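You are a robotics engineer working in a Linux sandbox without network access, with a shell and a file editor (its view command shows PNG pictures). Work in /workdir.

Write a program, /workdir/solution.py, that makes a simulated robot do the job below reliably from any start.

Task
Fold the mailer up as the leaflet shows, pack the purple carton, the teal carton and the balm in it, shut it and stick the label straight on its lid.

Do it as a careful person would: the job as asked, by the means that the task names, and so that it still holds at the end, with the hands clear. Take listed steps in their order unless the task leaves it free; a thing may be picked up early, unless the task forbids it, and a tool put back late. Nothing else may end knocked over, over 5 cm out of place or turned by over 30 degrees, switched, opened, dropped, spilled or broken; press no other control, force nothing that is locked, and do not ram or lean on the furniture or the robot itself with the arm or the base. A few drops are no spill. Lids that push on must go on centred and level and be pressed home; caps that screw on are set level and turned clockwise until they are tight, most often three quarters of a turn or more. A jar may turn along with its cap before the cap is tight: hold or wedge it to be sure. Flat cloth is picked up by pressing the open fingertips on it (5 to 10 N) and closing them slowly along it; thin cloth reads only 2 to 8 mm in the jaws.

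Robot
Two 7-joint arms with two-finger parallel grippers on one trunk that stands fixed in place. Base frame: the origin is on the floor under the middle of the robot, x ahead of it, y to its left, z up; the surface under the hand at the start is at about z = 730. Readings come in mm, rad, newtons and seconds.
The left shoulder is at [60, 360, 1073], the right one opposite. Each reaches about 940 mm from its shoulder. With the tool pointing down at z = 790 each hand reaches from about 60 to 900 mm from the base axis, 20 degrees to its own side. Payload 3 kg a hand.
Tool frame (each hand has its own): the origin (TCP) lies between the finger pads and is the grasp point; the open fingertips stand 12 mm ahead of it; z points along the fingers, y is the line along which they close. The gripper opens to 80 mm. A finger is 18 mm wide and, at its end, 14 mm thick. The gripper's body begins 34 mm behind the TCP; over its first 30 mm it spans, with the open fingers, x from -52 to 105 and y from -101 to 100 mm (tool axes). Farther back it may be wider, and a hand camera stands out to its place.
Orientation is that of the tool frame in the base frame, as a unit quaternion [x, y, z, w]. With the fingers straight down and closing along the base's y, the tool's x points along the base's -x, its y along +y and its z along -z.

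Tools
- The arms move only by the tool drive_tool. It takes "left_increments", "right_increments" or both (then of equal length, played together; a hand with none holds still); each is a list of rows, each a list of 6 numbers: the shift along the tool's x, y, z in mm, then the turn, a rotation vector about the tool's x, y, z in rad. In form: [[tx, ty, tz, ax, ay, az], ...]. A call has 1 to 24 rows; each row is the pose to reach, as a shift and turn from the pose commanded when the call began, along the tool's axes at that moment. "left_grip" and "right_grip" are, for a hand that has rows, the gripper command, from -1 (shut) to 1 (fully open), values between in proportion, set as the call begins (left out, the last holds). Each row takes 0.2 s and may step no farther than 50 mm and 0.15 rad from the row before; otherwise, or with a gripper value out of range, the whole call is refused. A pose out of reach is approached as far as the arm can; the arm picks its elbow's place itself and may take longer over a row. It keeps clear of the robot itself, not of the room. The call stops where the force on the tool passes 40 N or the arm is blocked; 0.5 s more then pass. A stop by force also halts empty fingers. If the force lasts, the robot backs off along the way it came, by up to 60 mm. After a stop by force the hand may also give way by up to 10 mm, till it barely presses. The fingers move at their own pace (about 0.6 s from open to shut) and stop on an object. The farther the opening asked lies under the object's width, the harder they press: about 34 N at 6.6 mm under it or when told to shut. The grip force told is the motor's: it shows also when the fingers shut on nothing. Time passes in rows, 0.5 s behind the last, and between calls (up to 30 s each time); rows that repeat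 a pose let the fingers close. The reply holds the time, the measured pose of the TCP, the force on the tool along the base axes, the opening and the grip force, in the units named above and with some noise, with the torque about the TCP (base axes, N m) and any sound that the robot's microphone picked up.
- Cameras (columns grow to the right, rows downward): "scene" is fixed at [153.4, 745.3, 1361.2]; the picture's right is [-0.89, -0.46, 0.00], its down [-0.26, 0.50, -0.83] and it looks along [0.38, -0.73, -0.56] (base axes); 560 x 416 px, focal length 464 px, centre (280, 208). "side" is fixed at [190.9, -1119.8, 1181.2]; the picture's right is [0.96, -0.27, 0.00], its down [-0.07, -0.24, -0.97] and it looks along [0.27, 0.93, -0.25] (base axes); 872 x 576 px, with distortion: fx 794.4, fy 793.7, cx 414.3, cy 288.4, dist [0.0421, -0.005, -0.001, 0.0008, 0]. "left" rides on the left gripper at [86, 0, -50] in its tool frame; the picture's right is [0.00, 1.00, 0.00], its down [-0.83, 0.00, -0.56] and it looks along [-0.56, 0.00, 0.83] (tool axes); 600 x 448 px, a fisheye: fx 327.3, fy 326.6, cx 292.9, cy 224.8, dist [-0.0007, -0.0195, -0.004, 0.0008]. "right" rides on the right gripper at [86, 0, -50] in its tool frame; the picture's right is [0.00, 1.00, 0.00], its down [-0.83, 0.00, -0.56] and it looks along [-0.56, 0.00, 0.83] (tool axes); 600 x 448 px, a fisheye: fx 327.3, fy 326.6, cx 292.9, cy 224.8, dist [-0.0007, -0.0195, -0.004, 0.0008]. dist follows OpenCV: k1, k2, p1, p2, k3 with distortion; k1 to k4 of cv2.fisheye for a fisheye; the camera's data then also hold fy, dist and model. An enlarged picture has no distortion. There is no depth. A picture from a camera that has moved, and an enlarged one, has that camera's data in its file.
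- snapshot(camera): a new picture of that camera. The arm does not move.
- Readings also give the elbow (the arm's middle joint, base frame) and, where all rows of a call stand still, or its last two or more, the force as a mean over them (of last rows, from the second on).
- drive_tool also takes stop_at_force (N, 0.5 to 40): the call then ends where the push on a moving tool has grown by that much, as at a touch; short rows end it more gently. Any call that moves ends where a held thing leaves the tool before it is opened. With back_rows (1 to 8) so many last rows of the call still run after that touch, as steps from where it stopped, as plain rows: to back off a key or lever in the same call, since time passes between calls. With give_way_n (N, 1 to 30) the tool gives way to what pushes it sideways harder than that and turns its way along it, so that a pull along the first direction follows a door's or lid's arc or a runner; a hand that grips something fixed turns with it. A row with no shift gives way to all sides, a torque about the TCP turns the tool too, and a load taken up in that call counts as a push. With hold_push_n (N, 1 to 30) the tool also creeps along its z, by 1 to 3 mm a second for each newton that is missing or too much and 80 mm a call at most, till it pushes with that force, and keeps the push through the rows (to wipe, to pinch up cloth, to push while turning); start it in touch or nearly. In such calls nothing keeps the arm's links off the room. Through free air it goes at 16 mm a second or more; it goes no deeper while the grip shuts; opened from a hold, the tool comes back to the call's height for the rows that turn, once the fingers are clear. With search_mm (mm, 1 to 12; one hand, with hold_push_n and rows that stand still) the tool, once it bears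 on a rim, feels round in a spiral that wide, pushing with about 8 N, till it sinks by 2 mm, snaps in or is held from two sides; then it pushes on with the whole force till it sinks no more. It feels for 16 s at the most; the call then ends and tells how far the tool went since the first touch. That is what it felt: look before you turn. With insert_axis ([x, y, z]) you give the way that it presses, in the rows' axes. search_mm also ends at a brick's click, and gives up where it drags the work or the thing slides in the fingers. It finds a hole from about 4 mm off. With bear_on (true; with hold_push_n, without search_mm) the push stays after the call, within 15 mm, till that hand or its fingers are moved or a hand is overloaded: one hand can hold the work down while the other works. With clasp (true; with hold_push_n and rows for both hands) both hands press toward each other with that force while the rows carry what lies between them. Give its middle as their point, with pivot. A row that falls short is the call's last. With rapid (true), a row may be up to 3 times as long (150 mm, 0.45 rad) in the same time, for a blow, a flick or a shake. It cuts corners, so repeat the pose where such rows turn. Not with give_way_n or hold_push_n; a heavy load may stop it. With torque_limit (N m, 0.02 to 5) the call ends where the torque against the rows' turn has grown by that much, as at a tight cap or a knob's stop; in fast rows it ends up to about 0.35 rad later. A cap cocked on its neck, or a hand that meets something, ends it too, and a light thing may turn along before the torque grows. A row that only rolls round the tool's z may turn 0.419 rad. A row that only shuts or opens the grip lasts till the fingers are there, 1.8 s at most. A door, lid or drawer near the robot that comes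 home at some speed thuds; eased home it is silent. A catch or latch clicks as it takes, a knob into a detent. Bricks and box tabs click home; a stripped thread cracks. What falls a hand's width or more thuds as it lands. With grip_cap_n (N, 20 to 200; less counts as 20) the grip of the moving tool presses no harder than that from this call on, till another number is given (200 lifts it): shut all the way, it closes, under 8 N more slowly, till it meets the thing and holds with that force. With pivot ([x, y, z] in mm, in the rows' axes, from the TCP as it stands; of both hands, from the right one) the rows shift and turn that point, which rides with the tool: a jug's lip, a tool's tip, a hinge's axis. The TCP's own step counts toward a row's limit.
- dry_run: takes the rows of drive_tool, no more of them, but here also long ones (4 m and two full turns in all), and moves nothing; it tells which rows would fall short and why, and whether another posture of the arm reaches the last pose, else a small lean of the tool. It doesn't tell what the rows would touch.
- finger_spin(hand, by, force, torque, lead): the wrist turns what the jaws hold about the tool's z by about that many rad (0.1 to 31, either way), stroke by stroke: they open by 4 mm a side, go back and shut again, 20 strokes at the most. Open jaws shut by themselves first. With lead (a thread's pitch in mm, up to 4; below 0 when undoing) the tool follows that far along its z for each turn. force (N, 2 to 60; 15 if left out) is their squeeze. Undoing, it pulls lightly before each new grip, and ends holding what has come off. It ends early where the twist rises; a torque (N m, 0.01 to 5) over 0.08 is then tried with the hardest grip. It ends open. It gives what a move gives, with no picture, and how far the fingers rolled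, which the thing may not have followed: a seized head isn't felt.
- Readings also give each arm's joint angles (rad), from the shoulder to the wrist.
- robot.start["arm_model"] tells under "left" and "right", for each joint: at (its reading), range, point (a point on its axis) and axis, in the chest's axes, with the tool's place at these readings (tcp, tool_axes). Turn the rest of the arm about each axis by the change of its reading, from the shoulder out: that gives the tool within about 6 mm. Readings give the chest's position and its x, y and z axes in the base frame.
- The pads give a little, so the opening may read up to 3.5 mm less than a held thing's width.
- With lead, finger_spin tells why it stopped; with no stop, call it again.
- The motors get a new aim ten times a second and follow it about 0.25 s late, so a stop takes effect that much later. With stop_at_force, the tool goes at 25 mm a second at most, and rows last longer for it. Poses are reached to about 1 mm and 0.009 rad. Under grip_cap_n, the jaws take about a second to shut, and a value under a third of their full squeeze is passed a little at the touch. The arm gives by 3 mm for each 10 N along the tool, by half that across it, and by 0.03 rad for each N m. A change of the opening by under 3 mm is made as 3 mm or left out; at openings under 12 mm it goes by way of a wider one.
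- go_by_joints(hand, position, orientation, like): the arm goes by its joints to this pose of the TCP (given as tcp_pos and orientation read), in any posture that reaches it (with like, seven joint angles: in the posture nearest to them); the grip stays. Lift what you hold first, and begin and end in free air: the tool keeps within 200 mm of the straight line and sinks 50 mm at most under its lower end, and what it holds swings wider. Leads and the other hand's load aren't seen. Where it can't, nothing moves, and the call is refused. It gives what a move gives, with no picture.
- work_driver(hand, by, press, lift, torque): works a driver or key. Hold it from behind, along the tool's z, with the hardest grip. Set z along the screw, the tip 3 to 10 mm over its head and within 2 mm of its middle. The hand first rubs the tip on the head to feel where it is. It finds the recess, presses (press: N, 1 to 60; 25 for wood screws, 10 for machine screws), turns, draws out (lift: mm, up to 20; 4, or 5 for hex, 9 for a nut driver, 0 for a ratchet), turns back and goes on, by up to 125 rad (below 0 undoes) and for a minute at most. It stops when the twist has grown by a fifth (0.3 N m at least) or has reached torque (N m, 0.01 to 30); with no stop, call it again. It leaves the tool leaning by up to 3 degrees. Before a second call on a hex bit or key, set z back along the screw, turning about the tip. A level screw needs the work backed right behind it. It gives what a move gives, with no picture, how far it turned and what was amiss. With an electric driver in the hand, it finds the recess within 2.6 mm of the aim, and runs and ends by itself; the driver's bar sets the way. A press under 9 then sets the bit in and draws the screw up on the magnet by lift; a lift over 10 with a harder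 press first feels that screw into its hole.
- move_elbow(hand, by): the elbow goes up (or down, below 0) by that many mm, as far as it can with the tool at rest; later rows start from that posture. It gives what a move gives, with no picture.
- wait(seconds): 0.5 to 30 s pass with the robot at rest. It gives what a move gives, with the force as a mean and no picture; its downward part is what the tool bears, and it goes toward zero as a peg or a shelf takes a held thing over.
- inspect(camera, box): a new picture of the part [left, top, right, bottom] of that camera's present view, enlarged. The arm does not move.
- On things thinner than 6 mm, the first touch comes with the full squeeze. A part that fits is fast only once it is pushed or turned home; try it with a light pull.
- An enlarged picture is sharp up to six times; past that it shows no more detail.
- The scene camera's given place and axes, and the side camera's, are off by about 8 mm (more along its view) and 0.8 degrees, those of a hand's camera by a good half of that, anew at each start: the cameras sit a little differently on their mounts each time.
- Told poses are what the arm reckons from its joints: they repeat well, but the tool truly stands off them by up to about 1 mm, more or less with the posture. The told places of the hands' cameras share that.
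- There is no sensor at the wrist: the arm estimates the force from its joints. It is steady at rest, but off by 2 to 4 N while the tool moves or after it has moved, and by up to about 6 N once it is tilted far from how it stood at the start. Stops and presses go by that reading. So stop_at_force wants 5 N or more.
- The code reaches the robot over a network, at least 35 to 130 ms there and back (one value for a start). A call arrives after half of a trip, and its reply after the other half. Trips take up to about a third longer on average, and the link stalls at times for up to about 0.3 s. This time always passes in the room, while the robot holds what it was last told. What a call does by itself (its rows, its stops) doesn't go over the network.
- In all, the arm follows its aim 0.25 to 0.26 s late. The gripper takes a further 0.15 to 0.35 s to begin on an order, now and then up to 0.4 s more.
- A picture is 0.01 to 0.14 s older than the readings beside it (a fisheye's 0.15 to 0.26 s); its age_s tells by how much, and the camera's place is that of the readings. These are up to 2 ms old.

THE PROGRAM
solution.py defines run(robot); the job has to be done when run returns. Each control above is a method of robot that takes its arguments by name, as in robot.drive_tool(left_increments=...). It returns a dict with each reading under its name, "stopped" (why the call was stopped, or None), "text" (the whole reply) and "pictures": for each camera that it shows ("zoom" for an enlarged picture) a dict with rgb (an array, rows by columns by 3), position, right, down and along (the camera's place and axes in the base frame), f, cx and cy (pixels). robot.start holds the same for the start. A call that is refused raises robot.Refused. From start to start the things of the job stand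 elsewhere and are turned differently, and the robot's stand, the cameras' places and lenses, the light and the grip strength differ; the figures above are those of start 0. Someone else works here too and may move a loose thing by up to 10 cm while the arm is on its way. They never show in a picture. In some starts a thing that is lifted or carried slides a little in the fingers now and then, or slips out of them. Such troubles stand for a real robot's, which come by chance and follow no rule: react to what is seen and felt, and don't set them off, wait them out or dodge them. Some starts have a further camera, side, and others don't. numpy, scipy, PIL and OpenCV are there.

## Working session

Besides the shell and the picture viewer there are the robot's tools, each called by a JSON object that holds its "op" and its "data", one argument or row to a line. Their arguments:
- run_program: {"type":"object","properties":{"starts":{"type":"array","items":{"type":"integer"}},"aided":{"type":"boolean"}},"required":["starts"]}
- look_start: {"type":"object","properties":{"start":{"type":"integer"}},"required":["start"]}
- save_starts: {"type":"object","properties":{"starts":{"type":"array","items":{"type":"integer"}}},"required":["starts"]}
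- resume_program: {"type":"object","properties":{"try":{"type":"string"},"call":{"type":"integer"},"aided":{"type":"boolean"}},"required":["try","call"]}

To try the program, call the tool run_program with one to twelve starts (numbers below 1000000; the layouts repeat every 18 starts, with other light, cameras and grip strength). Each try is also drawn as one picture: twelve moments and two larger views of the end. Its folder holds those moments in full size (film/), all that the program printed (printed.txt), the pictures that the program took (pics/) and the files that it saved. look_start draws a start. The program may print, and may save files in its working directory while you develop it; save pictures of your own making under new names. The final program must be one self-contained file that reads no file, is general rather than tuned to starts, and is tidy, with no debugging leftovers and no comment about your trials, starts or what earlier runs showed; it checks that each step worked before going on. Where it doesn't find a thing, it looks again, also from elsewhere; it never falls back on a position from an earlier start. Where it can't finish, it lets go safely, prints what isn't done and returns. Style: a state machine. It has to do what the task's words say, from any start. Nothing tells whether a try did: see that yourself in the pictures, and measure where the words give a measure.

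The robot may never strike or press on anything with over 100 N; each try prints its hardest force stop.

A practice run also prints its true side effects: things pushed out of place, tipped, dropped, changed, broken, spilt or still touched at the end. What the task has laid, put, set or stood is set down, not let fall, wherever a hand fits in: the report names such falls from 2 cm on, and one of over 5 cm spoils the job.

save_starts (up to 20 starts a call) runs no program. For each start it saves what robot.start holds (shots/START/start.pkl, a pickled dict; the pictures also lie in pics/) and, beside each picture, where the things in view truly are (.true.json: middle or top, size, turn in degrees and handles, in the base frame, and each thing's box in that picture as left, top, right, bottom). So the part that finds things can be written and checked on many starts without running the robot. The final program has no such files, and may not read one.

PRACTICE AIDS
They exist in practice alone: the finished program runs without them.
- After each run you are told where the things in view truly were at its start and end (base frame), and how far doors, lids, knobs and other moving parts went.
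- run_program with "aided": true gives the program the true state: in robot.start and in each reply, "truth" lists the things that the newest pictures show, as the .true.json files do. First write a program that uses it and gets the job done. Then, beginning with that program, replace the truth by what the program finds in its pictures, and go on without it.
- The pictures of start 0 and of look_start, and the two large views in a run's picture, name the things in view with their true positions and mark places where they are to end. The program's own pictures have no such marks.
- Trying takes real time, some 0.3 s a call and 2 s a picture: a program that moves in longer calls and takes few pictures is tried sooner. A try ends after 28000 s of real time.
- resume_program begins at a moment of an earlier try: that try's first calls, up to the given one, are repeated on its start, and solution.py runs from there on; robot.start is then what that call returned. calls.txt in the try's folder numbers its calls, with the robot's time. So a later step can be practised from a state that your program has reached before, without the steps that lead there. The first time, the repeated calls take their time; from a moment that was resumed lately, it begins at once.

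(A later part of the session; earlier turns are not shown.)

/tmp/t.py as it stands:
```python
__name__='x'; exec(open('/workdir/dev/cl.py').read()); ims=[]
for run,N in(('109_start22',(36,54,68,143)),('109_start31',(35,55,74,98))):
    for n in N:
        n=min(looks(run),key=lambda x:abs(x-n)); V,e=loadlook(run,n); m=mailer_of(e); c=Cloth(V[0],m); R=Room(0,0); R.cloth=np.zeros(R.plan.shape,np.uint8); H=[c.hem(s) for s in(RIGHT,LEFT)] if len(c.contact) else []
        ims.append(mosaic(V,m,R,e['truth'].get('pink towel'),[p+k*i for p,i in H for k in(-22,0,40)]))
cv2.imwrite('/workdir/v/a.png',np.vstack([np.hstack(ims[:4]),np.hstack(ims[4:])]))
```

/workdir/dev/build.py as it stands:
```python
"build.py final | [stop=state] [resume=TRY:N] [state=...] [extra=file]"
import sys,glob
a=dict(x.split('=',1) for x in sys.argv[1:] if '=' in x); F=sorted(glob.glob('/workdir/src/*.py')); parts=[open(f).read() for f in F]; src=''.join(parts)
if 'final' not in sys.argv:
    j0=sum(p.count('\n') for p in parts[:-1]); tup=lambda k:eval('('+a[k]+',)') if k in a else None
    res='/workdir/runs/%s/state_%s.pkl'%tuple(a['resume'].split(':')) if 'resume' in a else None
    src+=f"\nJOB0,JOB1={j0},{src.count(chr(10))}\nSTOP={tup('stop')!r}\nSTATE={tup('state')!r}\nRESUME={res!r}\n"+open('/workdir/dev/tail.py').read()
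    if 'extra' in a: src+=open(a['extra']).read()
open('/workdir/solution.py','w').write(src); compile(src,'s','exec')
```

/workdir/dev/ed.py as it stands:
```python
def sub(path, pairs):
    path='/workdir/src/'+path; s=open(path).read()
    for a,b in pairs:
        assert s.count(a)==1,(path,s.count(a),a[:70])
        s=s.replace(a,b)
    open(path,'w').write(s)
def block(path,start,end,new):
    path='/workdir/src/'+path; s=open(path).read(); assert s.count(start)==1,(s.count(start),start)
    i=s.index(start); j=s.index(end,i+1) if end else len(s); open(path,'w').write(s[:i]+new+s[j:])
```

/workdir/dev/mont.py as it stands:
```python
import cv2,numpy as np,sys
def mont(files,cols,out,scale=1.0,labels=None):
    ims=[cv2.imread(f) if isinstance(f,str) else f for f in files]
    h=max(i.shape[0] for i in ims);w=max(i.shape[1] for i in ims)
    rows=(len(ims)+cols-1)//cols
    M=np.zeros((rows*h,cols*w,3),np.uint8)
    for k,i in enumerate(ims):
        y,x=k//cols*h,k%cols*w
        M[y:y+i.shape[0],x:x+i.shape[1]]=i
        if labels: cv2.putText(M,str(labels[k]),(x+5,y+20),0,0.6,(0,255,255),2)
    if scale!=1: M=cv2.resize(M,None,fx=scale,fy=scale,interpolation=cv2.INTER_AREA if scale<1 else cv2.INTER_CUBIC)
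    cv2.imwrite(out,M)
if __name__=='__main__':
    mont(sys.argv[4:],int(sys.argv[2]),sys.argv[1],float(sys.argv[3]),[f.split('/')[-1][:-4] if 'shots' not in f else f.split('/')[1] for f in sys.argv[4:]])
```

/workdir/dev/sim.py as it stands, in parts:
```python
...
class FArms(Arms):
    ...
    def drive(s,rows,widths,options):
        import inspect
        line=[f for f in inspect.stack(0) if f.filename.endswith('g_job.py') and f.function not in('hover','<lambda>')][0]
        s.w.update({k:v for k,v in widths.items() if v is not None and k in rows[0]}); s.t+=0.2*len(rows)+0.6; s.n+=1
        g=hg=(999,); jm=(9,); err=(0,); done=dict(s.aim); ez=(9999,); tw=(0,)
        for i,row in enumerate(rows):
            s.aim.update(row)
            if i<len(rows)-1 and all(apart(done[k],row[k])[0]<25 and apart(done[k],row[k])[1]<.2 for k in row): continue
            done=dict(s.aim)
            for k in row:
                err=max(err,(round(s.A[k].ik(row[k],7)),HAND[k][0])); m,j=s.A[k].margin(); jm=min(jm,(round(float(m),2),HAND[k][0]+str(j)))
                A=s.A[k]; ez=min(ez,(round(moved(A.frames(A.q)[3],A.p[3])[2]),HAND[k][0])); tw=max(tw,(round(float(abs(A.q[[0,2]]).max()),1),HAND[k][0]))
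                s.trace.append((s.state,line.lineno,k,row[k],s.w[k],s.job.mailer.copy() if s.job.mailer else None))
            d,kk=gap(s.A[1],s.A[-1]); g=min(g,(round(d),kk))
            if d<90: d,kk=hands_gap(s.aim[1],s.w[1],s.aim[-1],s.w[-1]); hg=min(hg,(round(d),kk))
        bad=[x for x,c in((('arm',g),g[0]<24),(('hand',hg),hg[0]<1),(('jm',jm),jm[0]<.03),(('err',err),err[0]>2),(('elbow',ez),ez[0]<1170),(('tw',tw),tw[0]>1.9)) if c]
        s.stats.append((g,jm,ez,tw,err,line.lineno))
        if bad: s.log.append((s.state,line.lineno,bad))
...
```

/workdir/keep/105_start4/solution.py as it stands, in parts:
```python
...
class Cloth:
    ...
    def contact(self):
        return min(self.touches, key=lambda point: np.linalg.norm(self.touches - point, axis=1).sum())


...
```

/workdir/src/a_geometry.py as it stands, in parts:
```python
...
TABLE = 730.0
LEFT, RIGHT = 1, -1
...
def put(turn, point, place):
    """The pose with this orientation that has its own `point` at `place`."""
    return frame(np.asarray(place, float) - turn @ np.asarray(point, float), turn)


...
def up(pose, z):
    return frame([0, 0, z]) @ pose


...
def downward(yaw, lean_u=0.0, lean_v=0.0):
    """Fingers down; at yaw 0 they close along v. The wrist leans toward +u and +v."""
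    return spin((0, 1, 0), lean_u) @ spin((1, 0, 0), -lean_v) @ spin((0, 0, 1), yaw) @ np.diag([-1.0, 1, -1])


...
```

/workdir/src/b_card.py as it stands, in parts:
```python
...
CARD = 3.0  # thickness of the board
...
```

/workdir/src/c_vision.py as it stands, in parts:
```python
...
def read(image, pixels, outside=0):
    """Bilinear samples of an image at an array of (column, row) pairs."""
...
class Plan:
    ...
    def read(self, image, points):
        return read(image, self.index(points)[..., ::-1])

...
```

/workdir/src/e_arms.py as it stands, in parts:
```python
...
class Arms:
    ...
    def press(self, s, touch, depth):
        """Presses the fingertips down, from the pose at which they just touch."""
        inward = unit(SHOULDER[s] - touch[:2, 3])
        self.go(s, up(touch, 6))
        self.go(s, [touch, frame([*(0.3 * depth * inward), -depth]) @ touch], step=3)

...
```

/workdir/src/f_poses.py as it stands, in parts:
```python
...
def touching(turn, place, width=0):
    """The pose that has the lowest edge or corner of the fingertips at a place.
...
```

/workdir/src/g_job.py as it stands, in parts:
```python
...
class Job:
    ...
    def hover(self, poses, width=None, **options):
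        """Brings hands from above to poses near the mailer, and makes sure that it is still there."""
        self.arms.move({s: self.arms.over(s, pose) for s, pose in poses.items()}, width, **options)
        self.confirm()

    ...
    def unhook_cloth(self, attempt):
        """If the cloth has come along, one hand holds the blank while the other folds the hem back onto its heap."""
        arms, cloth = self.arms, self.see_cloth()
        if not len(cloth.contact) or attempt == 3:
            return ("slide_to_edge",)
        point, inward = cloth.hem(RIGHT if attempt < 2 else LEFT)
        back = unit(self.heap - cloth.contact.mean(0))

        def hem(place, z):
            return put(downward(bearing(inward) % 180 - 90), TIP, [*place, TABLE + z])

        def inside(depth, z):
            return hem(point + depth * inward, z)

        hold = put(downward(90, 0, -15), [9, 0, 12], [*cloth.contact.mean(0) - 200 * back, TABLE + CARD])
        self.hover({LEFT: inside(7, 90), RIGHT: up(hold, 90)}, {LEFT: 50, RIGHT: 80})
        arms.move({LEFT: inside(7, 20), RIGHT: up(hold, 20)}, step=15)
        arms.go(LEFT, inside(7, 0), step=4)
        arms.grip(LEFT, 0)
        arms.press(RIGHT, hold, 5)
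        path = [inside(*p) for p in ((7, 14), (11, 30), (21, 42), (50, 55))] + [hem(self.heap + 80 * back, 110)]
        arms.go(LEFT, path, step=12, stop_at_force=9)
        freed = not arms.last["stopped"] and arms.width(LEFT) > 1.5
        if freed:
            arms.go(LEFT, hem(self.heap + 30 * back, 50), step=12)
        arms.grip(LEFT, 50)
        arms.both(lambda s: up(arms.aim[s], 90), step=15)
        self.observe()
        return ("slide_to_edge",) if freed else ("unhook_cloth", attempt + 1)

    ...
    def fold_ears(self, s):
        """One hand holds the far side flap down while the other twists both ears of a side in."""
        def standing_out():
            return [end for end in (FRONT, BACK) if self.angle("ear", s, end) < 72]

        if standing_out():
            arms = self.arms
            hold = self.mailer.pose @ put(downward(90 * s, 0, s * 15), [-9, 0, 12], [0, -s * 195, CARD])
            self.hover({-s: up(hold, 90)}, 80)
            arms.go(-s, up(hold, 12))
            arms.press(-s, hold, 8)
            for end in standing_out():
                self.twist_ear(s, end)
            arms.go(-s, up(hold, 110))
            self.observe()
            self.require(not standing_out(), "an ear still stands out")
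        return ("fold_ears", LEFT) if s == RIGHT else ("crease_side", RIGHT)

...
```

```bash
cd /workdir && ls runs/109_start22 | grep -v pkl | head; ls runs/109_start22/pics | tail -30 | tr '\n' ' '; cat dev/cl.py; cat dev/t.py
```

```text
calls.txt
film
film.png
log.txt
moves.txt
pics
printed.txt
solution.py
153_right.json 153_right.png 157_left.json 157_left.png 158_right.json 158_right.png 168_left.json 168_left.png 169_right.json 169_right.png 172_left.json 172_left.png 173_right.json 173_right.png 188_left.json 188_left.png 189_right.json 189_right.png 193_left.json 193_left.png 194_right.json 194_right.png 204_left.json 204_left.png 205_right.json 205_right.png 206_scene.json 206_scene.png 207_side.json 207_side.png exec(open('/workdir/dev/t.py').read())
def mosaic(V,m,room,tr=None,extra=()):
    P=Plan(200,850,100,750,1.5); im=np.dstack([P.from_above(V,TABLE+5,lambda v:v.rgb[...,c]) for c in(2,1,0)]).clip(0,255).astype(np.uint8)
    px=lambda p:tuple(int(x) for x in P.index(p)[::-1])
    fr=m.frames()
    for n,p in PANELS.items(): cv2.polylines(im,[np.array([px(q) for q in moved(fr[n],at_height(p.outline,0))])],True,(255,255,0),1)
    for c in cv2.findContours(room.cloth,cv2.RETR_EXTERNAL,cv2.CHAIN_APPROX_SIMPLE)[0]:
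        cv2.polylines(im,[np.array([px(room.plan.points[j,i]) for i,j in c[:,0]])],True,(0,255,255),1)
    if room.cloth.any(): cv2.circle(im,px(room.plan.points[room.cloth>0].mean(0)),4,(0,255,255),-1)
    if tr: cv2.circle(im,px(tr['centre']),4,(255,0,0),-1)
    for p in extra: cv2.circle(im,px(p),3,(0,255,0),-1)
    return im[::-1,::-1].copy()
if __name__=='__main__':
    ims=[]
    for run,later in(('080_start4',140),('080_start11',83),('089_start13',31),('097_start10',60)):
        L=looks(run); d=loadlook(run,L[4])[1]; V=sum([loadlook(run,n,d['mounts'])[0] for n in L[:4]],[]); m=mailer_of(d)
        tr={}; [tr.update(loadlook(run,n)[1]['truth']) for n in L[:4]]
        R=Room(find_table_edge(V),np.array([350,-200,0.])); R.update(V,m); t=tr.get('pink towel')
        print(run,R.plan.points[R.cloth>0].mean(0),t and t['centre'],R.edge); ims.append(mosaic(V,m,R,t))
        n=max(x for x in L if x<=later); V,d=loadlook(run,n); m=Fit(V,mailer_of(d)).mailer; R=Room(R.edge,R.label); R.update(V,m); t=d['truth'].get('pink towel')
        print(' ',n,R.plan.points[R.cloth>0].mean(0),t and t['centre']); ims.append(mosaic(V,m,R,t))
    cv2.imwrite('/workdir/v/a.png',np.vstack([np.hstack(ims[0::2]),np.hstack(ims[1::2])]))
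import glob,pickle,sys,time
sys.path.insert(0,'/workdir/dev')
for _f in sorted(glob.glob('/workdir/src/*.py')): exec(compile(open(_f).read(),_f,'exec'))
from mont import mont
np.set_printoptions(suppress=True,linewidth=200,precision=1)
def survey(s,which=range(8)):
    D=pickle.load(open(f'/workdir/data/s{s}.pkl','rb')); mounts={1:np.zeros(6),-1:np.zeros(6)}
    V=[]; gains={}
    for i in which:
        d=D[i]; side=1 if d['hand']=='left' else -1; o=D[i^1]
        V.append(View(d['pic'],side,{side:(d['pose'],80),-side:(o['pose'],80)},mounts,gains))
    tr={}
    for d in D: tr.update(d['truth'])
    return V,tr
def draw(view,mailer=None,k=1):
    im=np.clip(view.rgb[:,:,::-1],0,255).astype(np.uint8).copy()
    im[view.clear<.5]//=2
    im[(view.clear<.5),0]+=40
    im=cv2.resize(im,None,fx=k,fy=k,interpolation=cv2.INTER_CUBIC)
    if mailer:
        names,points,normals,offset,found=rim_matches(view,mailer,2)
        for p,f in zip(view.project(points),found):
            cv2.circle(im,tuple(int(x) for x in (p+.5)*k),1,(0,255,0) if f else (255,0,0),-1)
    return im
import json,os
from PIL import Image
def rdir(run): return f'/workdir/keep/{run}' if os.path.isdir(f'/workdir/keep/{run}') else f'/workdir/runs/{run}'
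def picfiles(run):
    return sorted(glob.glob(f'{rdir(run)}/pics/*.png'),key=lambda f:int(os.path.basename(f).split('_')[0]))
def looks(run): return sorted(int(f.split('_')[-1][:-4]) for f in glob.glob(f'{rdir(run)}/look_*.pkl'))
def picmap(run):
    calls=[int(l.split()[0]) for l in open(f'{rdir(run)}/calls.txt') if 'snapshot' in l or 'inspect' in l]
    F=[f for f in picfiles(run) if not os.path.basename(f).startswith('000')]
    off=int(os.environ.get('OFF',0)); return dict(zip([c-off for c in calls[::-1]],F[::-1]))
GAINS={}
def loadlook(run,n,mounts=None):
    if run not in GAINS: GAINS[run]={}; loadlook(run,looks(run)[0])
    d=pickle.load(open(f'{rdir(run)}/look_{n}.pkl','rb')); V=[]; P=picmap(run)
    for i,s in enumerate(d['sides']):
        f=P[n-len(d['sides'])+1+i]; j=json.load(open(f[:-3]+'json')); j['rgb']=np.array(Image.open(f).convert('RGB'))
        V.append(View(j,s,d['hands'],mounts or d['mounts'],GAINS[run])); V[-1].file=f
    return V,d
def mailer_of(d): return Mailer(*d['mailer'][0],d['mailer'][1])

def startviews(s):
    D=pickle.load(open(f'/workdir/shots/{s}/start.pkl','rb')); mounts={1:np.zeros(6),-1:np.zeros(6)}; gains={}
    hands={k:(frame(D[h+'_tcp_pos'],Rotation.from_quat(D[h+'_orientation']).as_matrix()),80) for k,h in HAND.items()}; tr={}
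    for f in glob.glob(f'/workdir/shots/{s}/pics/*.true.json'):
        j=json.load(open(f)); tr.update({t['name']:t for t in (j if isinstance(j,list) else j['things'])})
    return [View(D['pictures'][h],k,hands,mounts,gains) for k,h in HAND.items()],tr,gains

def topdown(view,pose,u0,u1,v0,v1,k=2,z=3,outline=True):
    "picture of the plane z in a frame: right = -v, up = +u"
    U,Vv=np.meshgrid(np.arange(u1,u0,-1/k),np.arange(v1,v0,-1/k),indexing='ij')
    px=view.project(moved(pose,np.dstack([U,Vv,np.full(U.shape,z)])))
    im=np.clip(read(view.rgb,px)*(0.4+0.6*read(view.clear,px))[...,None],0,255).astype(np.uint8)[:,:,::-1].copy()
    if outline:
        for p in PANELS.values():
            cv2.polylines(im,[np.array([((v1-v)*k,(u1-u)*k) for u,v in p.outline]).astype(np.int32)],True,(255,255,0),1)
    return im
```

View /workdir/runs/109_start22/film.png

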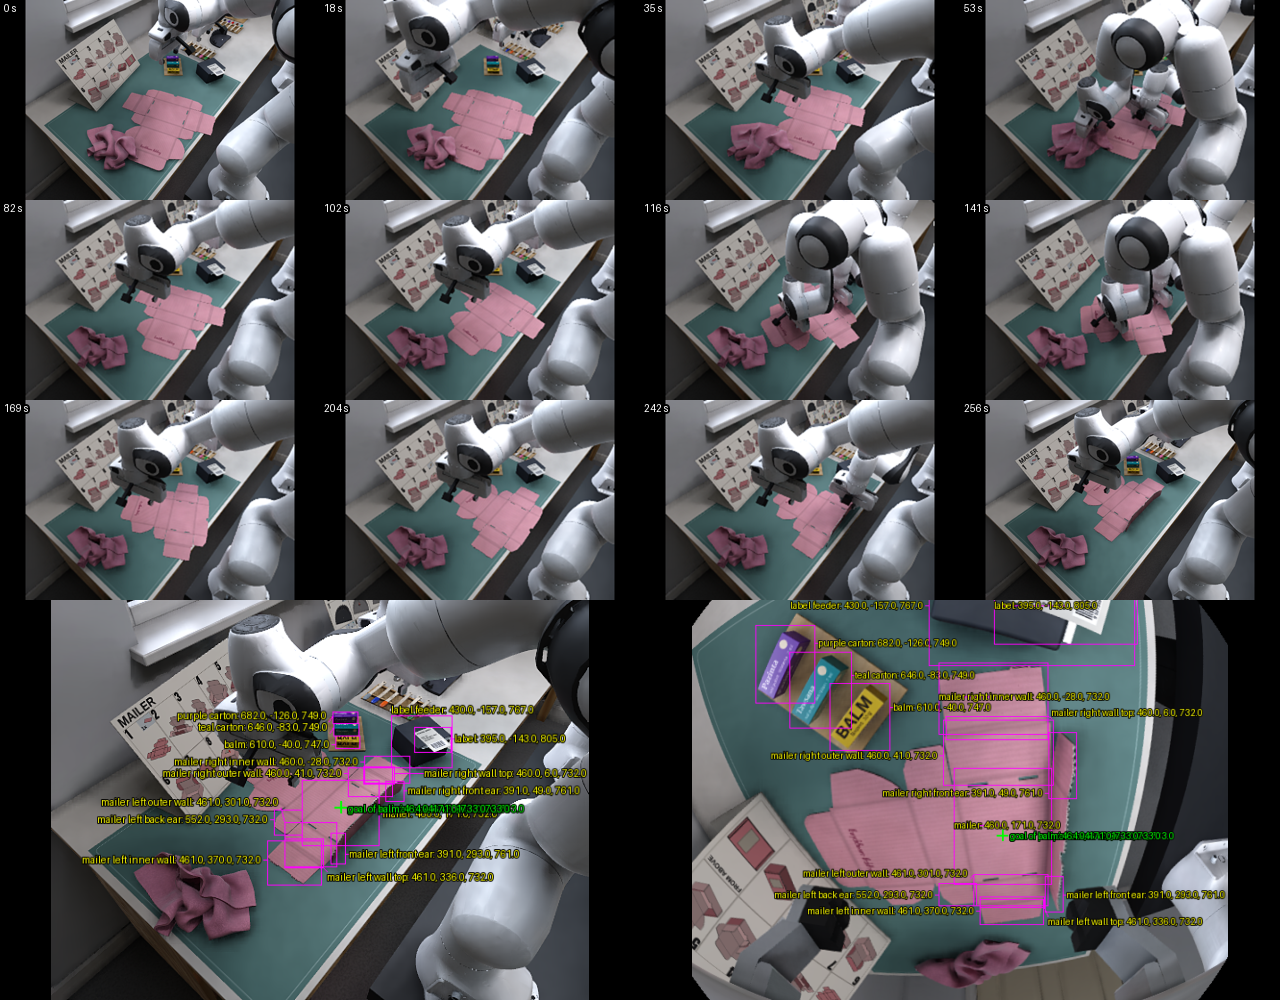

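```bash
cd /workdir && python - <<'E'
exec(open('/workdir/dev/ed.py').read())
sub('g_job.py',[
('''        hold = put(downward(90, 0, -15), [9, 0, 12], [*cloth.contact.mean(0) - 200 * back, TABLE + CARD])
        self.hover({LEFT: inside(7, 90), RIGHT: up(hold, 90)}, {LEFT: 50, RIGHT: 80})
''','''        hold = touching(downward(90, 8, -15), [*cloth.contact.mean(0) - 200 * back, TABLE + CARD])
        self.hover({LEFT: inside(7, 90), RIGHT: up(hold, 90)}, {LEFT: 50, RIGHT: 0})
'''),
('arms.press(RIGHT, hold, 5)','arms.press(RIGHT, hold, 7)'),
('[hem(self.heap + 80 * back, 110)]','[hem(point + 120 * back, 80)]'),
('hem(self.heap + 30 * back, 50)','hem(point + 105 * back, 45)'),
("hold = self.mailer.pose @ put(downward(90 * s, 0, s * 15), [-9, 0, 12], [0, -s * 195, CARD])","hold = self.mailer.pose @ touching(downward(90 * s, 0, s * 15), [0, -s * 195, CARD], 80)"),
])
E
python dev/build.py stop="'fold_ears'" && timeout 500 python dev/sim.py 1 2>&1 | tail -20
```

```text
    for n in sys.argv[1:]: play(int(n))
                           ~~~~^^^^^^^^
  File "/workdir/dev/sim.py", line 62, in play
    j=FJob(n,p2); j.run(('free_blank',))
                  ~~~~~^^^^^^^^^^^^^^^^^
  File "/workdir/src/g_job.py", line 29, in run
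    state, troubled = self.step(state), False
                      ~~~~~~~~~^^^^^^^
  File "/workdir/dev/sim.py", line 57, in step
    r=Job.step(s,state)
  File "/workdir/src/g_job.py", line 35, in step
    return getattr(self, state[0])(*state[1:])
           ~~~~~~~~~~~~~~~~~~~~~~~^^^^^^^^^^^^
  File "/workdir/src/g_job.py", line 211, in free_blank
    contact = self.see_cloth().contact
              ~~~~~~~~~~~~~~^^
  File "/workdir/src/g_job.py", line 206, in see_cloth
    arms.go(LEFT, arms.over(LEFT, frame([*self.heap - (40, 90), TABLE + 330], downward(0, 10))), 80)
                                          ^^^^^^^^^
AttributeError: 'FJob' object has no attribute 'heap'
```

```bash
cd /workdir && python - <<'E'
exec(open('/workdir/dev/ed.py').read())
sub('g_job.py',[
("touching(downward(90 * s, 0, s * 15), [0, -s * 195, CARD], 80)","touching(downward(90 * s, 8, s * 15), [0, -s * 195, CARD])"),
("self.hover({-s: up(hold, 90)}, 80)","self.hover({-s: up(hold, 90)}, 0)"),
])
E
sed -i "s/j.run(('free_blank',))/j.run(('slide_to_edge',))/" dev/sim.py; cat dev/sim.py | head -70;  timeout 500 python dev/sim.py 1 2>&1 | tail -20
```

```text
"offline run of the state machine: kinematics and clearances only"
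exec(open('/workdir/dev/t.py').read())
from arm import Arm,gap
import collections
_c=open('/workdir/dev/clear.py').read(); exec(_c[_c.index('def _boxes'):_c.index('def card_gaps')])
PL=pickle.load(open('/workdir/data/places.pkl','rb'))
SL=14
class FR:
    class Refused(Exception): pass
class FArms(Arms):
    def __init__(s):
        s.A={1:Arm('left'),-1:Arm('right')}; s.aim={k:a.fk(a.q) for k,a in s.A.items()}; s.w={1:80,-1:80}; s.aimed_width={1:80,-1:80}; s.carrying=set(); s.n=0; s.log=[]; s.t=0; s.trace=[]; s.stats=[]
        s.last={'text':'click','stopped':None}
    def pose(s,k): return s.aim[k]
    def width(s,k): return s.held if s.w[k]==0 else s.w[k]
    held=3
    def reaches(s,*a): return s.job.slant>=SL
    def force(s,k): return np.zeros(3)
    def wait(s,t): s.t+=t
    usual_roll=ROLLS[0]
    def roll(s,k): return s.A[k].q[2]
    def swing(s,k,P,roll=ROLLS[0]):
        b=-k*math.atan2(*(P[:2,3]-SHOULDER[k])[::-1]); A=s.A[k]; A.q=np.array([b-roll,0,roll,2.3,0,.9,b+k*math.radians(twist(P))]); A.ik(P,25,j3=roll); s.aim[k]=P
    def drive(s,rows,widths,options):
        import inspect
        line=[f for f in inspect.stack(0) if f.filename.endswith('g_job.py') and f.function not in('hover','<lambda>')][0]
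        s.w.update({k:v for k,v in widths.items() if v is not None and k in rows[0]}); s.t+=0.2*len(rows)+0.6; s.n+=1
        g=hg=(999,); jm=(9,); err=(0,); done=dict(s.aim); ez=(9999,); tw=(0,)
        for i,row in enumerate(rows):
            s.aim.update(row)
            if i<len(rows)-1 and all(apart(done[k],row[k])[0]<25 and apart(done[k],row[k])[1]<.2 for k in row): continue
            done=dict(s.aim)
            for k in row:
                err=max(err,(round(s.A[k].ik(row[k],7)),HAND[k][0])); m,j=s.A[k].margin(); jm=min(jm,(round(float(m),2),HAND[k][0]+str(j)))
                A=s.A[k]; ez=min(ez,(round(moved(A.frames(A.q)[3],A.p[3])[2]),HAND[k][0])); tw=max(tw,(round(float(abs(A.q[[0,2]]).max()),1),HAND[k][0]))
                s.trace.append((s.state,line.lineno,k,row[k],s.w[k],s.job.mailer.copy() if s.job.mailer else None))
            d,kk=gap(s.A[1],s.A[-1]); g=min(g,(round(d),kk))
            if d<90: d,kk=hands_gap(s.aim[1],s.w[1],s.aim[-1],s.w[-1]); hg=min(hg,(round(d),kk))
        bad=[x for x,c in((('arm',g),g[0]<24),(('hand',hg),hg[0]<1),(('jm',jm),jm[0]<.03),(('err',err),err[0]>2),(('elbow',ez),ez[0]<1170),(('tw',tw),tw[0]>1.9)) if c]
        s.stats.append((g,jm,ez,tw,err,line.lineno))
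        if bad: s.log.append((s.state,line.lineno,bad))
class FJob(Job):
    def __init__(s,n,p2=None):
        place,room,s.tr=PL[n]; s.arms=FArms(); s.arms.job=s; s.mailer=Mailer(*place); s.unsure=[]; s.views=[]; s.goods=make_goods()
        R=s.room=Room(0,0); R.__dict__.update(room); R.update=lambda *a:None; s.places=[]
        for g in s.goods:
            def find(*a,g=g,**k): t=s.tr[g.name]; g.place=np.array([*t['centre'][:2],t['yaw']]); g.top=736+g.size[2]; return True
            g.find=find; g.shows=lambda *a:True
        global find_label,fit_rectangle; fit_rectangle=lambda *a:(0,0); find_label=lambda *a:R.label
    def pictures(s,*a): return [None]
    def observe(s): s.withdraw(); s.unsure=[]; s.arms.t+=1
    def confirm(s): s.arms.t+=1
    def packed(s,g): return True
    def stuck_label(s): return s.mailer.place+(0,-19,0)
    def step(s,state):
        s.arms.state=state; s.arms.held=26 if state[0] in('pick','lay_in') else 3
        r=Job.step(s,state)
        if state[0] in('slide_to_edge','make_room'): s.places.append(tuple(int(x) for x in s.mailer.place[:2]))
        return r
    def recover(s,n): raise SystemExit('trouble')
def play(n,p2=None,show=True):
    j=FJob(n,p2); j.run(('slide_to_edge',))
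    if show:
        print(f'== {n} {j.places} t={j.arms.t:.0f} calls={j.arms.n}')
        seen={}
        for st,l,b in j.arms.log: seen.setdefault((st,l),b)
        for (st,l),b in seen.items(): print('  ',*st,l,*[f'{k}{v}'.replace(' ','').replace("'",'') for k,v in b])
    return j
if __name__=='__main__':
    for n in sys.argv[1:]: play(int(n))
== 1 [(355, 90), (455, 65), (475, 60), (475, 60), (455, 115)] t=660 calls=289
   fold_ears 1 422 jm(0.0,l7) err(21,l)
   fold_ears 1 166 jm(0.0,l7)
   crease_side -1 447 elbow(1168,l)
   shut_lid 669 elbow(1165,r)
```

```bash
cd /workdir && python dev/build.py stop="'crease_side'" && echo ok
```

```text
ok
```

{"op": "run_program", "data": {
  "starts": [22,29,31,26],
  "aided": true
}}

```text
start 22: the program ran to its end; ended at 433 s after 301 calls; force stops 0; side effects: mani towel was pushed out of place; picture: runs/112_start22/film.png
truly, at the start (base frame, mm): mailer middle [452.0, 220.0, 732.0], turned 18.0 degrees; purple carton middle [682.0, -126.0, 749.0], turned -138.0 degrees; mailer inside top [450.0, 223.0, 733.0], turned 18.0 degrees; teal carton middle [646.0, -83.0, 749.0], turned -140.0 degrees; balm middle [610.0, -40.0, 747.0], turned -143.0 degrees; label middle [395.0, -143.0, 805.0], turned -112.0 degrees; label feeder middle [430.0, -157.0, 767.0], turned -112.0 degrees; swatch stick middle [524.0, -318.0, 748.0], turned 89.0 degrees; goods board middle [646.0, -83.0, 733.0], turned -140.0 degrees; swatch stick middle [558.0, -318.0, 748.0], turned 90.0 degrees; swatch stick middle [591.0, -318.0, 748.0], turned 91.0 degrees; swatch stick middle [629.0, -318.0, 748.0], turned 89.0 degrees; mailer front wall middle [480.0, 131.0, 732.0], turned to -0.0 degrees (shut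 90.0, open 0.0); stick rest middle [610.0, -320.0, 737.0], turned -90.0 degrees; swatch stick middle [663.0, -318.0, 748.0], turned 90.0 degrees; mailer right outer wall middle [575.0, 259.0, 732.0], turned to -0.3 degrees (shut 90.0, open 0.0)
truly, at the end (base frame, mm): mailer middle [453.0, 220.0, 732.0], turned -90.0 degrees; purple carton middle [682.0, -126.0, 749.0], turned -138.0 degrees; mailer inside top [457.0, 220.0, 733.0], turned -90.0 degrees; teal carton middle [646.0, -83.0, 749.0], turned -140.0 degrees; balm middle [610.0, -40.0, 747.0], turned -143.0 degrees; label middle [395.0, -143.0, 805.0], turned -112.0 degrees; mailer left inner wall middle [452.0, 419.0, 734.0], turned to 0.5 degrees (shut 90.0, open 0.0); mailer right inner wall middle [453.0, 21.0, 732.0], turned to 0.0 degrees (shut 90.0, open 0.0); mailer left wall top middle [452.0, 385.0, 732.0], turned to 0.7 degrees (shut 90.0, open 0.0); mailer left front ear middle [382.0, 342.0, 761.0], turned to -12.3 degrees (shut 90.0, open 0.0); mailer right wall top middle [453.0, 55.0, 732.0], turned to 0.0 degrees (shut 90.0, open 0.0); mailer right front ear middle [383.0, 98.0, 761.0], turned to -12.3 degrees (shut 90.0, open 0.0); mailer left outer wall middle [452.0, 350.0, 732.0], turned to 0.7 degrees (shut 90.0, open 0.0); mailer left back ear middle [544.0, 343.0, 732.0], turned to 1.3 degrees (shut 90.0, open 0.0); mailer right outer wall middle [453.0, 90.0, 732.0], turned to 0.0 degrees (shut 90.0, open 0.0); mailer right back ear middle [545.0, 98.0, 732.0], turned to -0.0 degrees (shut 90.0, open 0.0)
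truly, parts that move: mailer front wall turns from 90 (shut) to 0 (open) degrees: -0 at the start, -0 to 146.8 on the way, 85.8 at the end; mailer right outer wall turns from 90 (shut) to 0 (open) degrees: -0.3 at the start, -0.4 to 0.7 on the way, 0 at the end; mailer back wall turns from 90 (shut) to 0 (open) degrees: 0.7 at the start, -0.2 to 0.7 on the way, -0.1 at the end; mailer left back ear turns from 90 (shut) to 0 (open) degrees: 0 at the start, 0 to 1.4 on the way, 1.3 at the end; mailer lid turns from 90 (shut) to 0 (open) degrees: 1.2 at the start, -0 to 5 on the way, 0.1 at the end; mailer left outer wall turns from 90 (shut) to 0 (open) degrees: 0.2 at the start, 0 to 0.8 on the way, 0.7 at the end; mailer left lid wing turns from 90 (shut) to 0 (open) degrees: -0 at the start, -0.1 to 1.1 on the way, -0 at the end; mailer left wall top turns from 90 (shut) to 0 (open) degrees: -0 at the start, -0 to 0.7 on the way, 0.7 at the end

start 29: the program ran to its end; ended at 470 s after 330 calls; force stops 13, the hardest at 53 N; side effects: mani towel was pushed out of place; picture: runs/112_start29/film.png
truly, at the start (base frame, mm): mailer middle [455.0, 212.0, 732.0], turned -98.0 degrees; purple carton middle [692.0, -166.0, 749.0], turned -89.0 degrees; mailer inside top [459.0, 212.0, 733.0], turned -98.0 degrees; teal carton middle [635.0, -164.0, 749.0], turned -91.0 degrees; balm middle [579.0, -163.0, 747.0], turned -94.0 degrees; label middle [354.0, -224.0, 805.0], turned -71.0 degrees; swatch stick middle [524.0, -368.0, 748.0], turned 89.0 degrees; swatch stick middle [558.0, -368.0, 748.0], turned 90.0 degrees; label feeder middle [389.0, -211.0, 767.0], turned -71.0 degrees; swatch stick middle [592.0, -368.0, 748.0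], turned 91.0 degrees; swatch stick middle [629.0, -368.0, 748.0], turned 89.0 degrees; stick rest middle [610.0, -370.0, 737.0], turned -90.0 degrees; swatch stick middle [663.0, -368.0, 748.0], turned 90.0 degrees; goods board middle [635.0, -164.0, 733.0], turned -91.0 degrees; mailer back wall middle [547.0, 200.0, 732.0], turned to -0.2 degrees (shut 90.0, open 0.0); swatch stick middle [697.0, -368.0, 748.0], turned 91.0 degrees
truly, at the end (base frame, mm): mailer middle [467.0, 142.0, 732.0], turned -87.0 degrees; purple carton middle [692.0, -166.0, 749.0], turned -89.0 degrees; mailer inside top [471.0, 142.0, 733.0], turned -87.0 degrees; teal carton middle [635.0, -164.0, 749.0], turned -91.0 degrees; balm middle [579.0, -163.0, 747.0], turned -94.0 degrees; label middle [354.0, -224.0, 805.0], turned -71.0 degrees; mailer left front ear middle [391.0, 260.0, 762.0], turned to -12.1 degrees (shut 90.0, open 0.0); mailer left inner wall middle [455.0, 341.0, 736.0], turned to 2.2 degrees (shut 90.0, open 0.0); mailer left wall top middle [457.0, 307.0, 733.0], turned to 1.8 degrees (shut 90.0, open 0.0); mailer left back ear middle [533.0, 269.0, 759.0], turned to -1.3 degrees (shut 90.0, open 0.0); mailer left outer wall middle [459.0, 272.0, 732.0], turned to 1.0 degrees (shut 90.0, open 0.0); pink towel middle [495.0, 431.0, 745.0], its own corners [[540.0, 579.0, 733.0], [414.0, 440.0, 733.0], [414.0, 270.0, 738.0], [660.0, 362.0, 739.0]], 46% lying open; mailer left lid wing middle [613.0, 238.0, 792.0], turned to 90.4 degrees (shut 90.0, open 0.0); mailer right back ear middle [548.0, 24.0, 759.0], turned to -1.0 degrees (shut 90.0, open 0.0); mailer right front ear middle [437.0, 41.0, 764.0], turned to 81.0 degrees (shut 90.0, open 0.0); mailer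 right lid wing middle [623.0, 67.0, 791.0], turned to 95.7 degrees (shut 90.0, open 0.0)
truly, parts that move: mailer back wall turns from 90 (shut) to 0 (open) degrees: -0.2 at the start, -1.5 to 139 on the way, 67.8 at the end; mailer front wall turns from 90 (shut) to 0 (open) degrees: 0 at the start, -0.8 to 146.8 on the way, 85.5 at the end; mailer left front ear turns from 90 (shut) to 0 (open) degrees: -0 at the start, -12.2 to 1.2 on the way, -12.1 at the end; mailer left outer wall turns from 90 (shut) to 0 (open) degrees: 1.4 at the start, -2 to 12.4 on the way, 1 at the end; mailer right inner wall turns from 90 (shut) to 0 (open) degrees: 0.1 at the start, 0.1 to 0.1 on the way, 0.1 at the end; mailer left wall top turns from 90 (shut) to 0 (open) degrees: 1.5 at the start, -0.7 to 5.6 on the way, 1.8 at the end; mailer left inner wall turns from 90 (shut) to 0 (open) degrees: 1.3 at the start, -1 to 5 on the way, 2.2 at the end; mailer right wall top turns from 90 (shut) to 0 (open) degrees: 0.1 at the start, 0.1 to 0.1 on the way, 0.1 at the end

start 31: the program ran to its end; ended at 300 s after 224 calls; force stops 1, the hardest at 40 N; side effects: none; picture: runs/112_start31/film.png
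truly, at the start (base frame, mm): mailer middle [452.0, 232.0, 732.0], turned -106.0 degrees; purple carton middle [698.0, -30.0, 749.0], turned -73.0 degrees; mailer inside top [455.0, 231.0, 733.0], turned -106.0 degrees; teal carton middle [643.0, -45.0, 749.0], turned -75.0 degrees; balm middle [589.0, -60.0, 747.0], turned -78.0 degrees; label middle [372.0, -163.0, 805.0], turned -83.0 degrees; mailer back wall middle [541.0, 206.0, 732.0], turned to -0.1 degrees (shut 90.0, open 0.0); mailer front wall middle [363.0, 258.0, 732.0], turned to -0.0 degrees (shut 90.0, open 0.0); mailer right outer wall middle [415.0, 107.0, 732.0], turned to 0.2 degrees (shut 90.0, open 0.0); mailer right back ear middle [506.0, 89.0, 732.0], turned to 0.1 degrees (shut 90.0, open 0.0); mailer left outer wall middle [488.0, 357.0, 732.0], turned to 1.0 degrees (shut 90.0, open 0.0); mailer left back ear middle [574.0, 324.0, 732.0], turned to -0.0 degrees (shut 90.0, open 0.0); mailer right front ear middle [330.0, 140.0, 732.0], turned to 0.1 degrees (shut 90.0, open 0.0); mailer right wall top middle [406.0, 74.0, 732.0], turned to -0.0 degrees (shut 90.0, open 0.0); mailer left front ear middle [398.0, 375.0, 732.0], turned to -0.0 degrees (shut 90.0, open 0.0); mailer lid middle [629.0, 181.0, 732.0], turned to 0.1 degrees (shut 90.0, open 0.0)
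truly, at the end (base frame, mm): mailer middle [446.0, 257.0, 732.0], turned -74.0 degrees; purple carton middle [700.0, -23.0, 749.0], turned -73.0 degrees; mailer inside top [450.0, 258.0, 733.0], turned -74.0 degrees; teal carton middle [645.0, -38.0, 749.0], turned -75.0 degrees; balm middle [591.0, -53.0, 747.0], turned -78.0 degrees; label middle [372.0, -163.0, 805.0], turned -83.0 degrees; mailer left lid wing middle [599.0, 396.0, 754.0], turned to 75.9 degrees (shut 90.0, open 0.0); mailer right lid wing middle [652.0, 208.0, 748.0], turned to 46.4 degrees (shut 90.0, open 0.0); mailer right back ear middle [567.0, 164.0, 732.0], turned to 0.6 degrees (shut 90.0, open 0.0); pink towel middle [533.0, 529.0, 747.0], its own corners [[614.0, 623.0, 733.0], [500.0, 564.0, 734.0], [389.0, 564.0, 735.0], [667.0, 411.0, 741.0]], 38% lying open; mailer left back ear middle [501.0, 400.0, 732.0], turned to 0.1 degrees (shut 90.0, open 0.0); mailer lid middle [624.0, 307.0, 732.0], turned to 0.0 degrees (shut 90.0, open 0.0); mailer tuck flap middle [708.0, 331.0, 732.0], turned to 0.1 degrees (shut 90.0, open 0.0); mailer back wall middle [536.0, 282.0, 732.0], turned to -0.0 degrees (shut 90.0, open 0.0); leaflet middle [901.0, 239.0, 863.0], turned -75.0 degrees; mailer right outer wall middle [481.0, 132.0, 732.0], turned to 0.0 degrees (shut 90.0, open 0.0)
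truly, parts that move: mailer back wall turns from 90 (shut) to 0 (open) degrees: -0.1 at the start, -0.9 to -0 on the way, -0 at the end; mailer front wall turns from 90 (shut) to 0 (open) degrees: -0 at the start, -0 to 146 on the way, 84.5 at the end; mailer right outer wall turns from 90 (shut) to 0 (open) degrees: 0.2 at the start, -0 to 0.8 on the way, 0 at the end; mailer right back ear turns from 90 (shut) to 0 (open) degrees: 0.1 at the start, -0 to 0.6 on the way, 0.6 at the end; mailer left outer wall turns from 90 (shut) to 0 (open) degrees: 1 at the start, -0 to 12.4 on the way, 1.2 at the end; mailer left back ear turns from 90 (shut) to 0 (open) degrees: -0 at the start, -0 to 0.1 on the way, 0.1 at the end; mailer right front ear turns from 90 (shut) to 0 (open) degrees: 0.1 at the start, -26.7 to 0.5 on the way, -11 at the end; mailer right wall top turns from 90 (shut) to 0 (open) degrees: -0 at the start, -0 to 0.1 on the way, 0.1 at the end

start 26: the program ran to its end; ended at 347 s after 212 calls; force stops 0; side effects: none; picture: runs/112_start26/film.png
truly, at the start (base frame, mm): mailer middle [404.0, 192.0, 731.0], turned -79.0 degrees; purple carton middle [751.0, -213.0, 749.0], turned -114.0 degrees; mailer inside top [408.0, 193.0, 733.0], turned -79.0 degrees; teal carton middle [700.0, -188.0, 749.0], turned -116.0 degrees; balm middle [649.0, -163.0, 747.0], turned -119.0 degrees; label middle [370.0, -193.0, 805.0], turned -63.0 degrees; label feeder middle [404.0, -175.0, 767.0], turned -63.0 degrees; mailer back wall middle [496.0, 209.0, 731.0], turned to -0.0 degrees (shut 90.0, open 0.0); mailer right back ear middle [517.0, 89.0, 731.0], turned to 0.0 degrees (shut 90.0, open 0.0); mailer lid middle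 [586.0, 226.0, 731.0], turned to 0.0 degrees (shut 90.0, open 0.0); mailer right lid wing middle [607.0, 118.0, 731.0], turned to 0.0 degrees (shut 90.0, open 0.0); mailer right outer wall middle [428.0, 64.0, 731.0], turned to 0.0 degrees (shut 90.0, open 0.0); mailer left back ear middle [472.0, 329.0, 731.0], turned to 0.0 degrees (shut 90.0, open 0.0); mailer right wall top middle [435.0, 30.0, 731.0], turned to 0.0 degrees (shut 90.0, open 0.0); swatch stick middle [574.0, -368.0, 748.0], turned 89.0 degrees; mailer left lid wing middle [566.0, 335.0, 731.0], turned to 0.0 degrees (shut 90.0, open 0.0)
truly, at the end (base frame, mm): mailer middle [467.0, 158.0, 731.0], turned -90.0 degrees; purple carton middle [751.0, -213.0, 749.0], turned -114.0 degrees; mailer inside top [471.0, 158.0, 733.0], turned -90.0 degrees; teal carton middle [700.0, -188.0, 749.0], turned -116.0 degrees; balm middle [649.0, -163.0, 747.0], turned -119.0 degrees; label middle [370.0, -193.0, 805.0], turned -63.0 degrees; mailer right back ear middle [511.0, 59.0, 769.0], turned to 81.4 degrees (shut 90.0, open 0.0); mailer left back ear middle [512.0, 257.0, 769.0], turned to 81.4 degrees (shut 90.0, open 0.0); mailer left lid wing middle [613.0, 244.0, 799.0], turned to 89.8 degrees (shut 90.0, open 0.0); mailer right lid wing middle [612.0, 73.0, 799.0], turned to 96.2 degrees (shut 90.0, open 0.0); mailer right front ear middle [429.0, 59.0, 764.0], turned to 80.8 degrees (shut 90.0, open 0.0); mailer left front ear middle [430.0, 257.0, 764.0], turned to 80.7 degrees (shut 90.0, open 0.0); mailer left inner wall middle [468.0, 357.0, 732.0], turned to 0.2 degrees (shut 90.0, open 0.0); mailer right inner wall middle [466.0, -41.0, 732.0], turned to 0.1 degrees (shut 90.0, open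 0.0); mailer left wall top middle [467.0, 323.0, 732.0], turned to -0.2 degrees (shut 90.0, open 0.0); mailer right wall top middle [466.0, -7.0, 732.0], turned to -0.1 degrees (shut 90.0, open 0.0)
truly, parts that move: mailer back wall turns from 90 (shut) to 0 (open) degrees: -0 at the start, -0 to 137.9 on the way, 71.7 at the end; mailer right back ear turns from 90 (shut) to 0 (open) degrees: 0 at the start, -6.3 to 139.9 on the way, 81.4 at the end; mailer lid turns from 90 (shut) to 0 (open) degrees: 0 at the start, -140 to 0 on the way, -85.8 at the end; mailer right lid wing turns from 90 (shut) to 0 (open) degrees: 0 at the start, 0 to 171.2 on the way, 96.2 at the end; mailer right outer wall turns from 90 (shut) to 0 (open) degrees: 0 at the start, -1.3 to 0.8 on the way, 0 at the end; mailer left back ear turns from 90 (shut) to 0 (open) degrees: 0 at the start, -6.3 to 139.8 on the way, 81.4 at the end; mailer right wall top turns from 90 (shut) to 0 (open) degrees: 0 at the start, -0.2 to 0.4 on the way, -0.1 at the end; mailer left lid wing turns from 90 (shut) to 0 (open) degrees: 0 at the start, 0 to 170.8 on the way, 89.8 at the end
```

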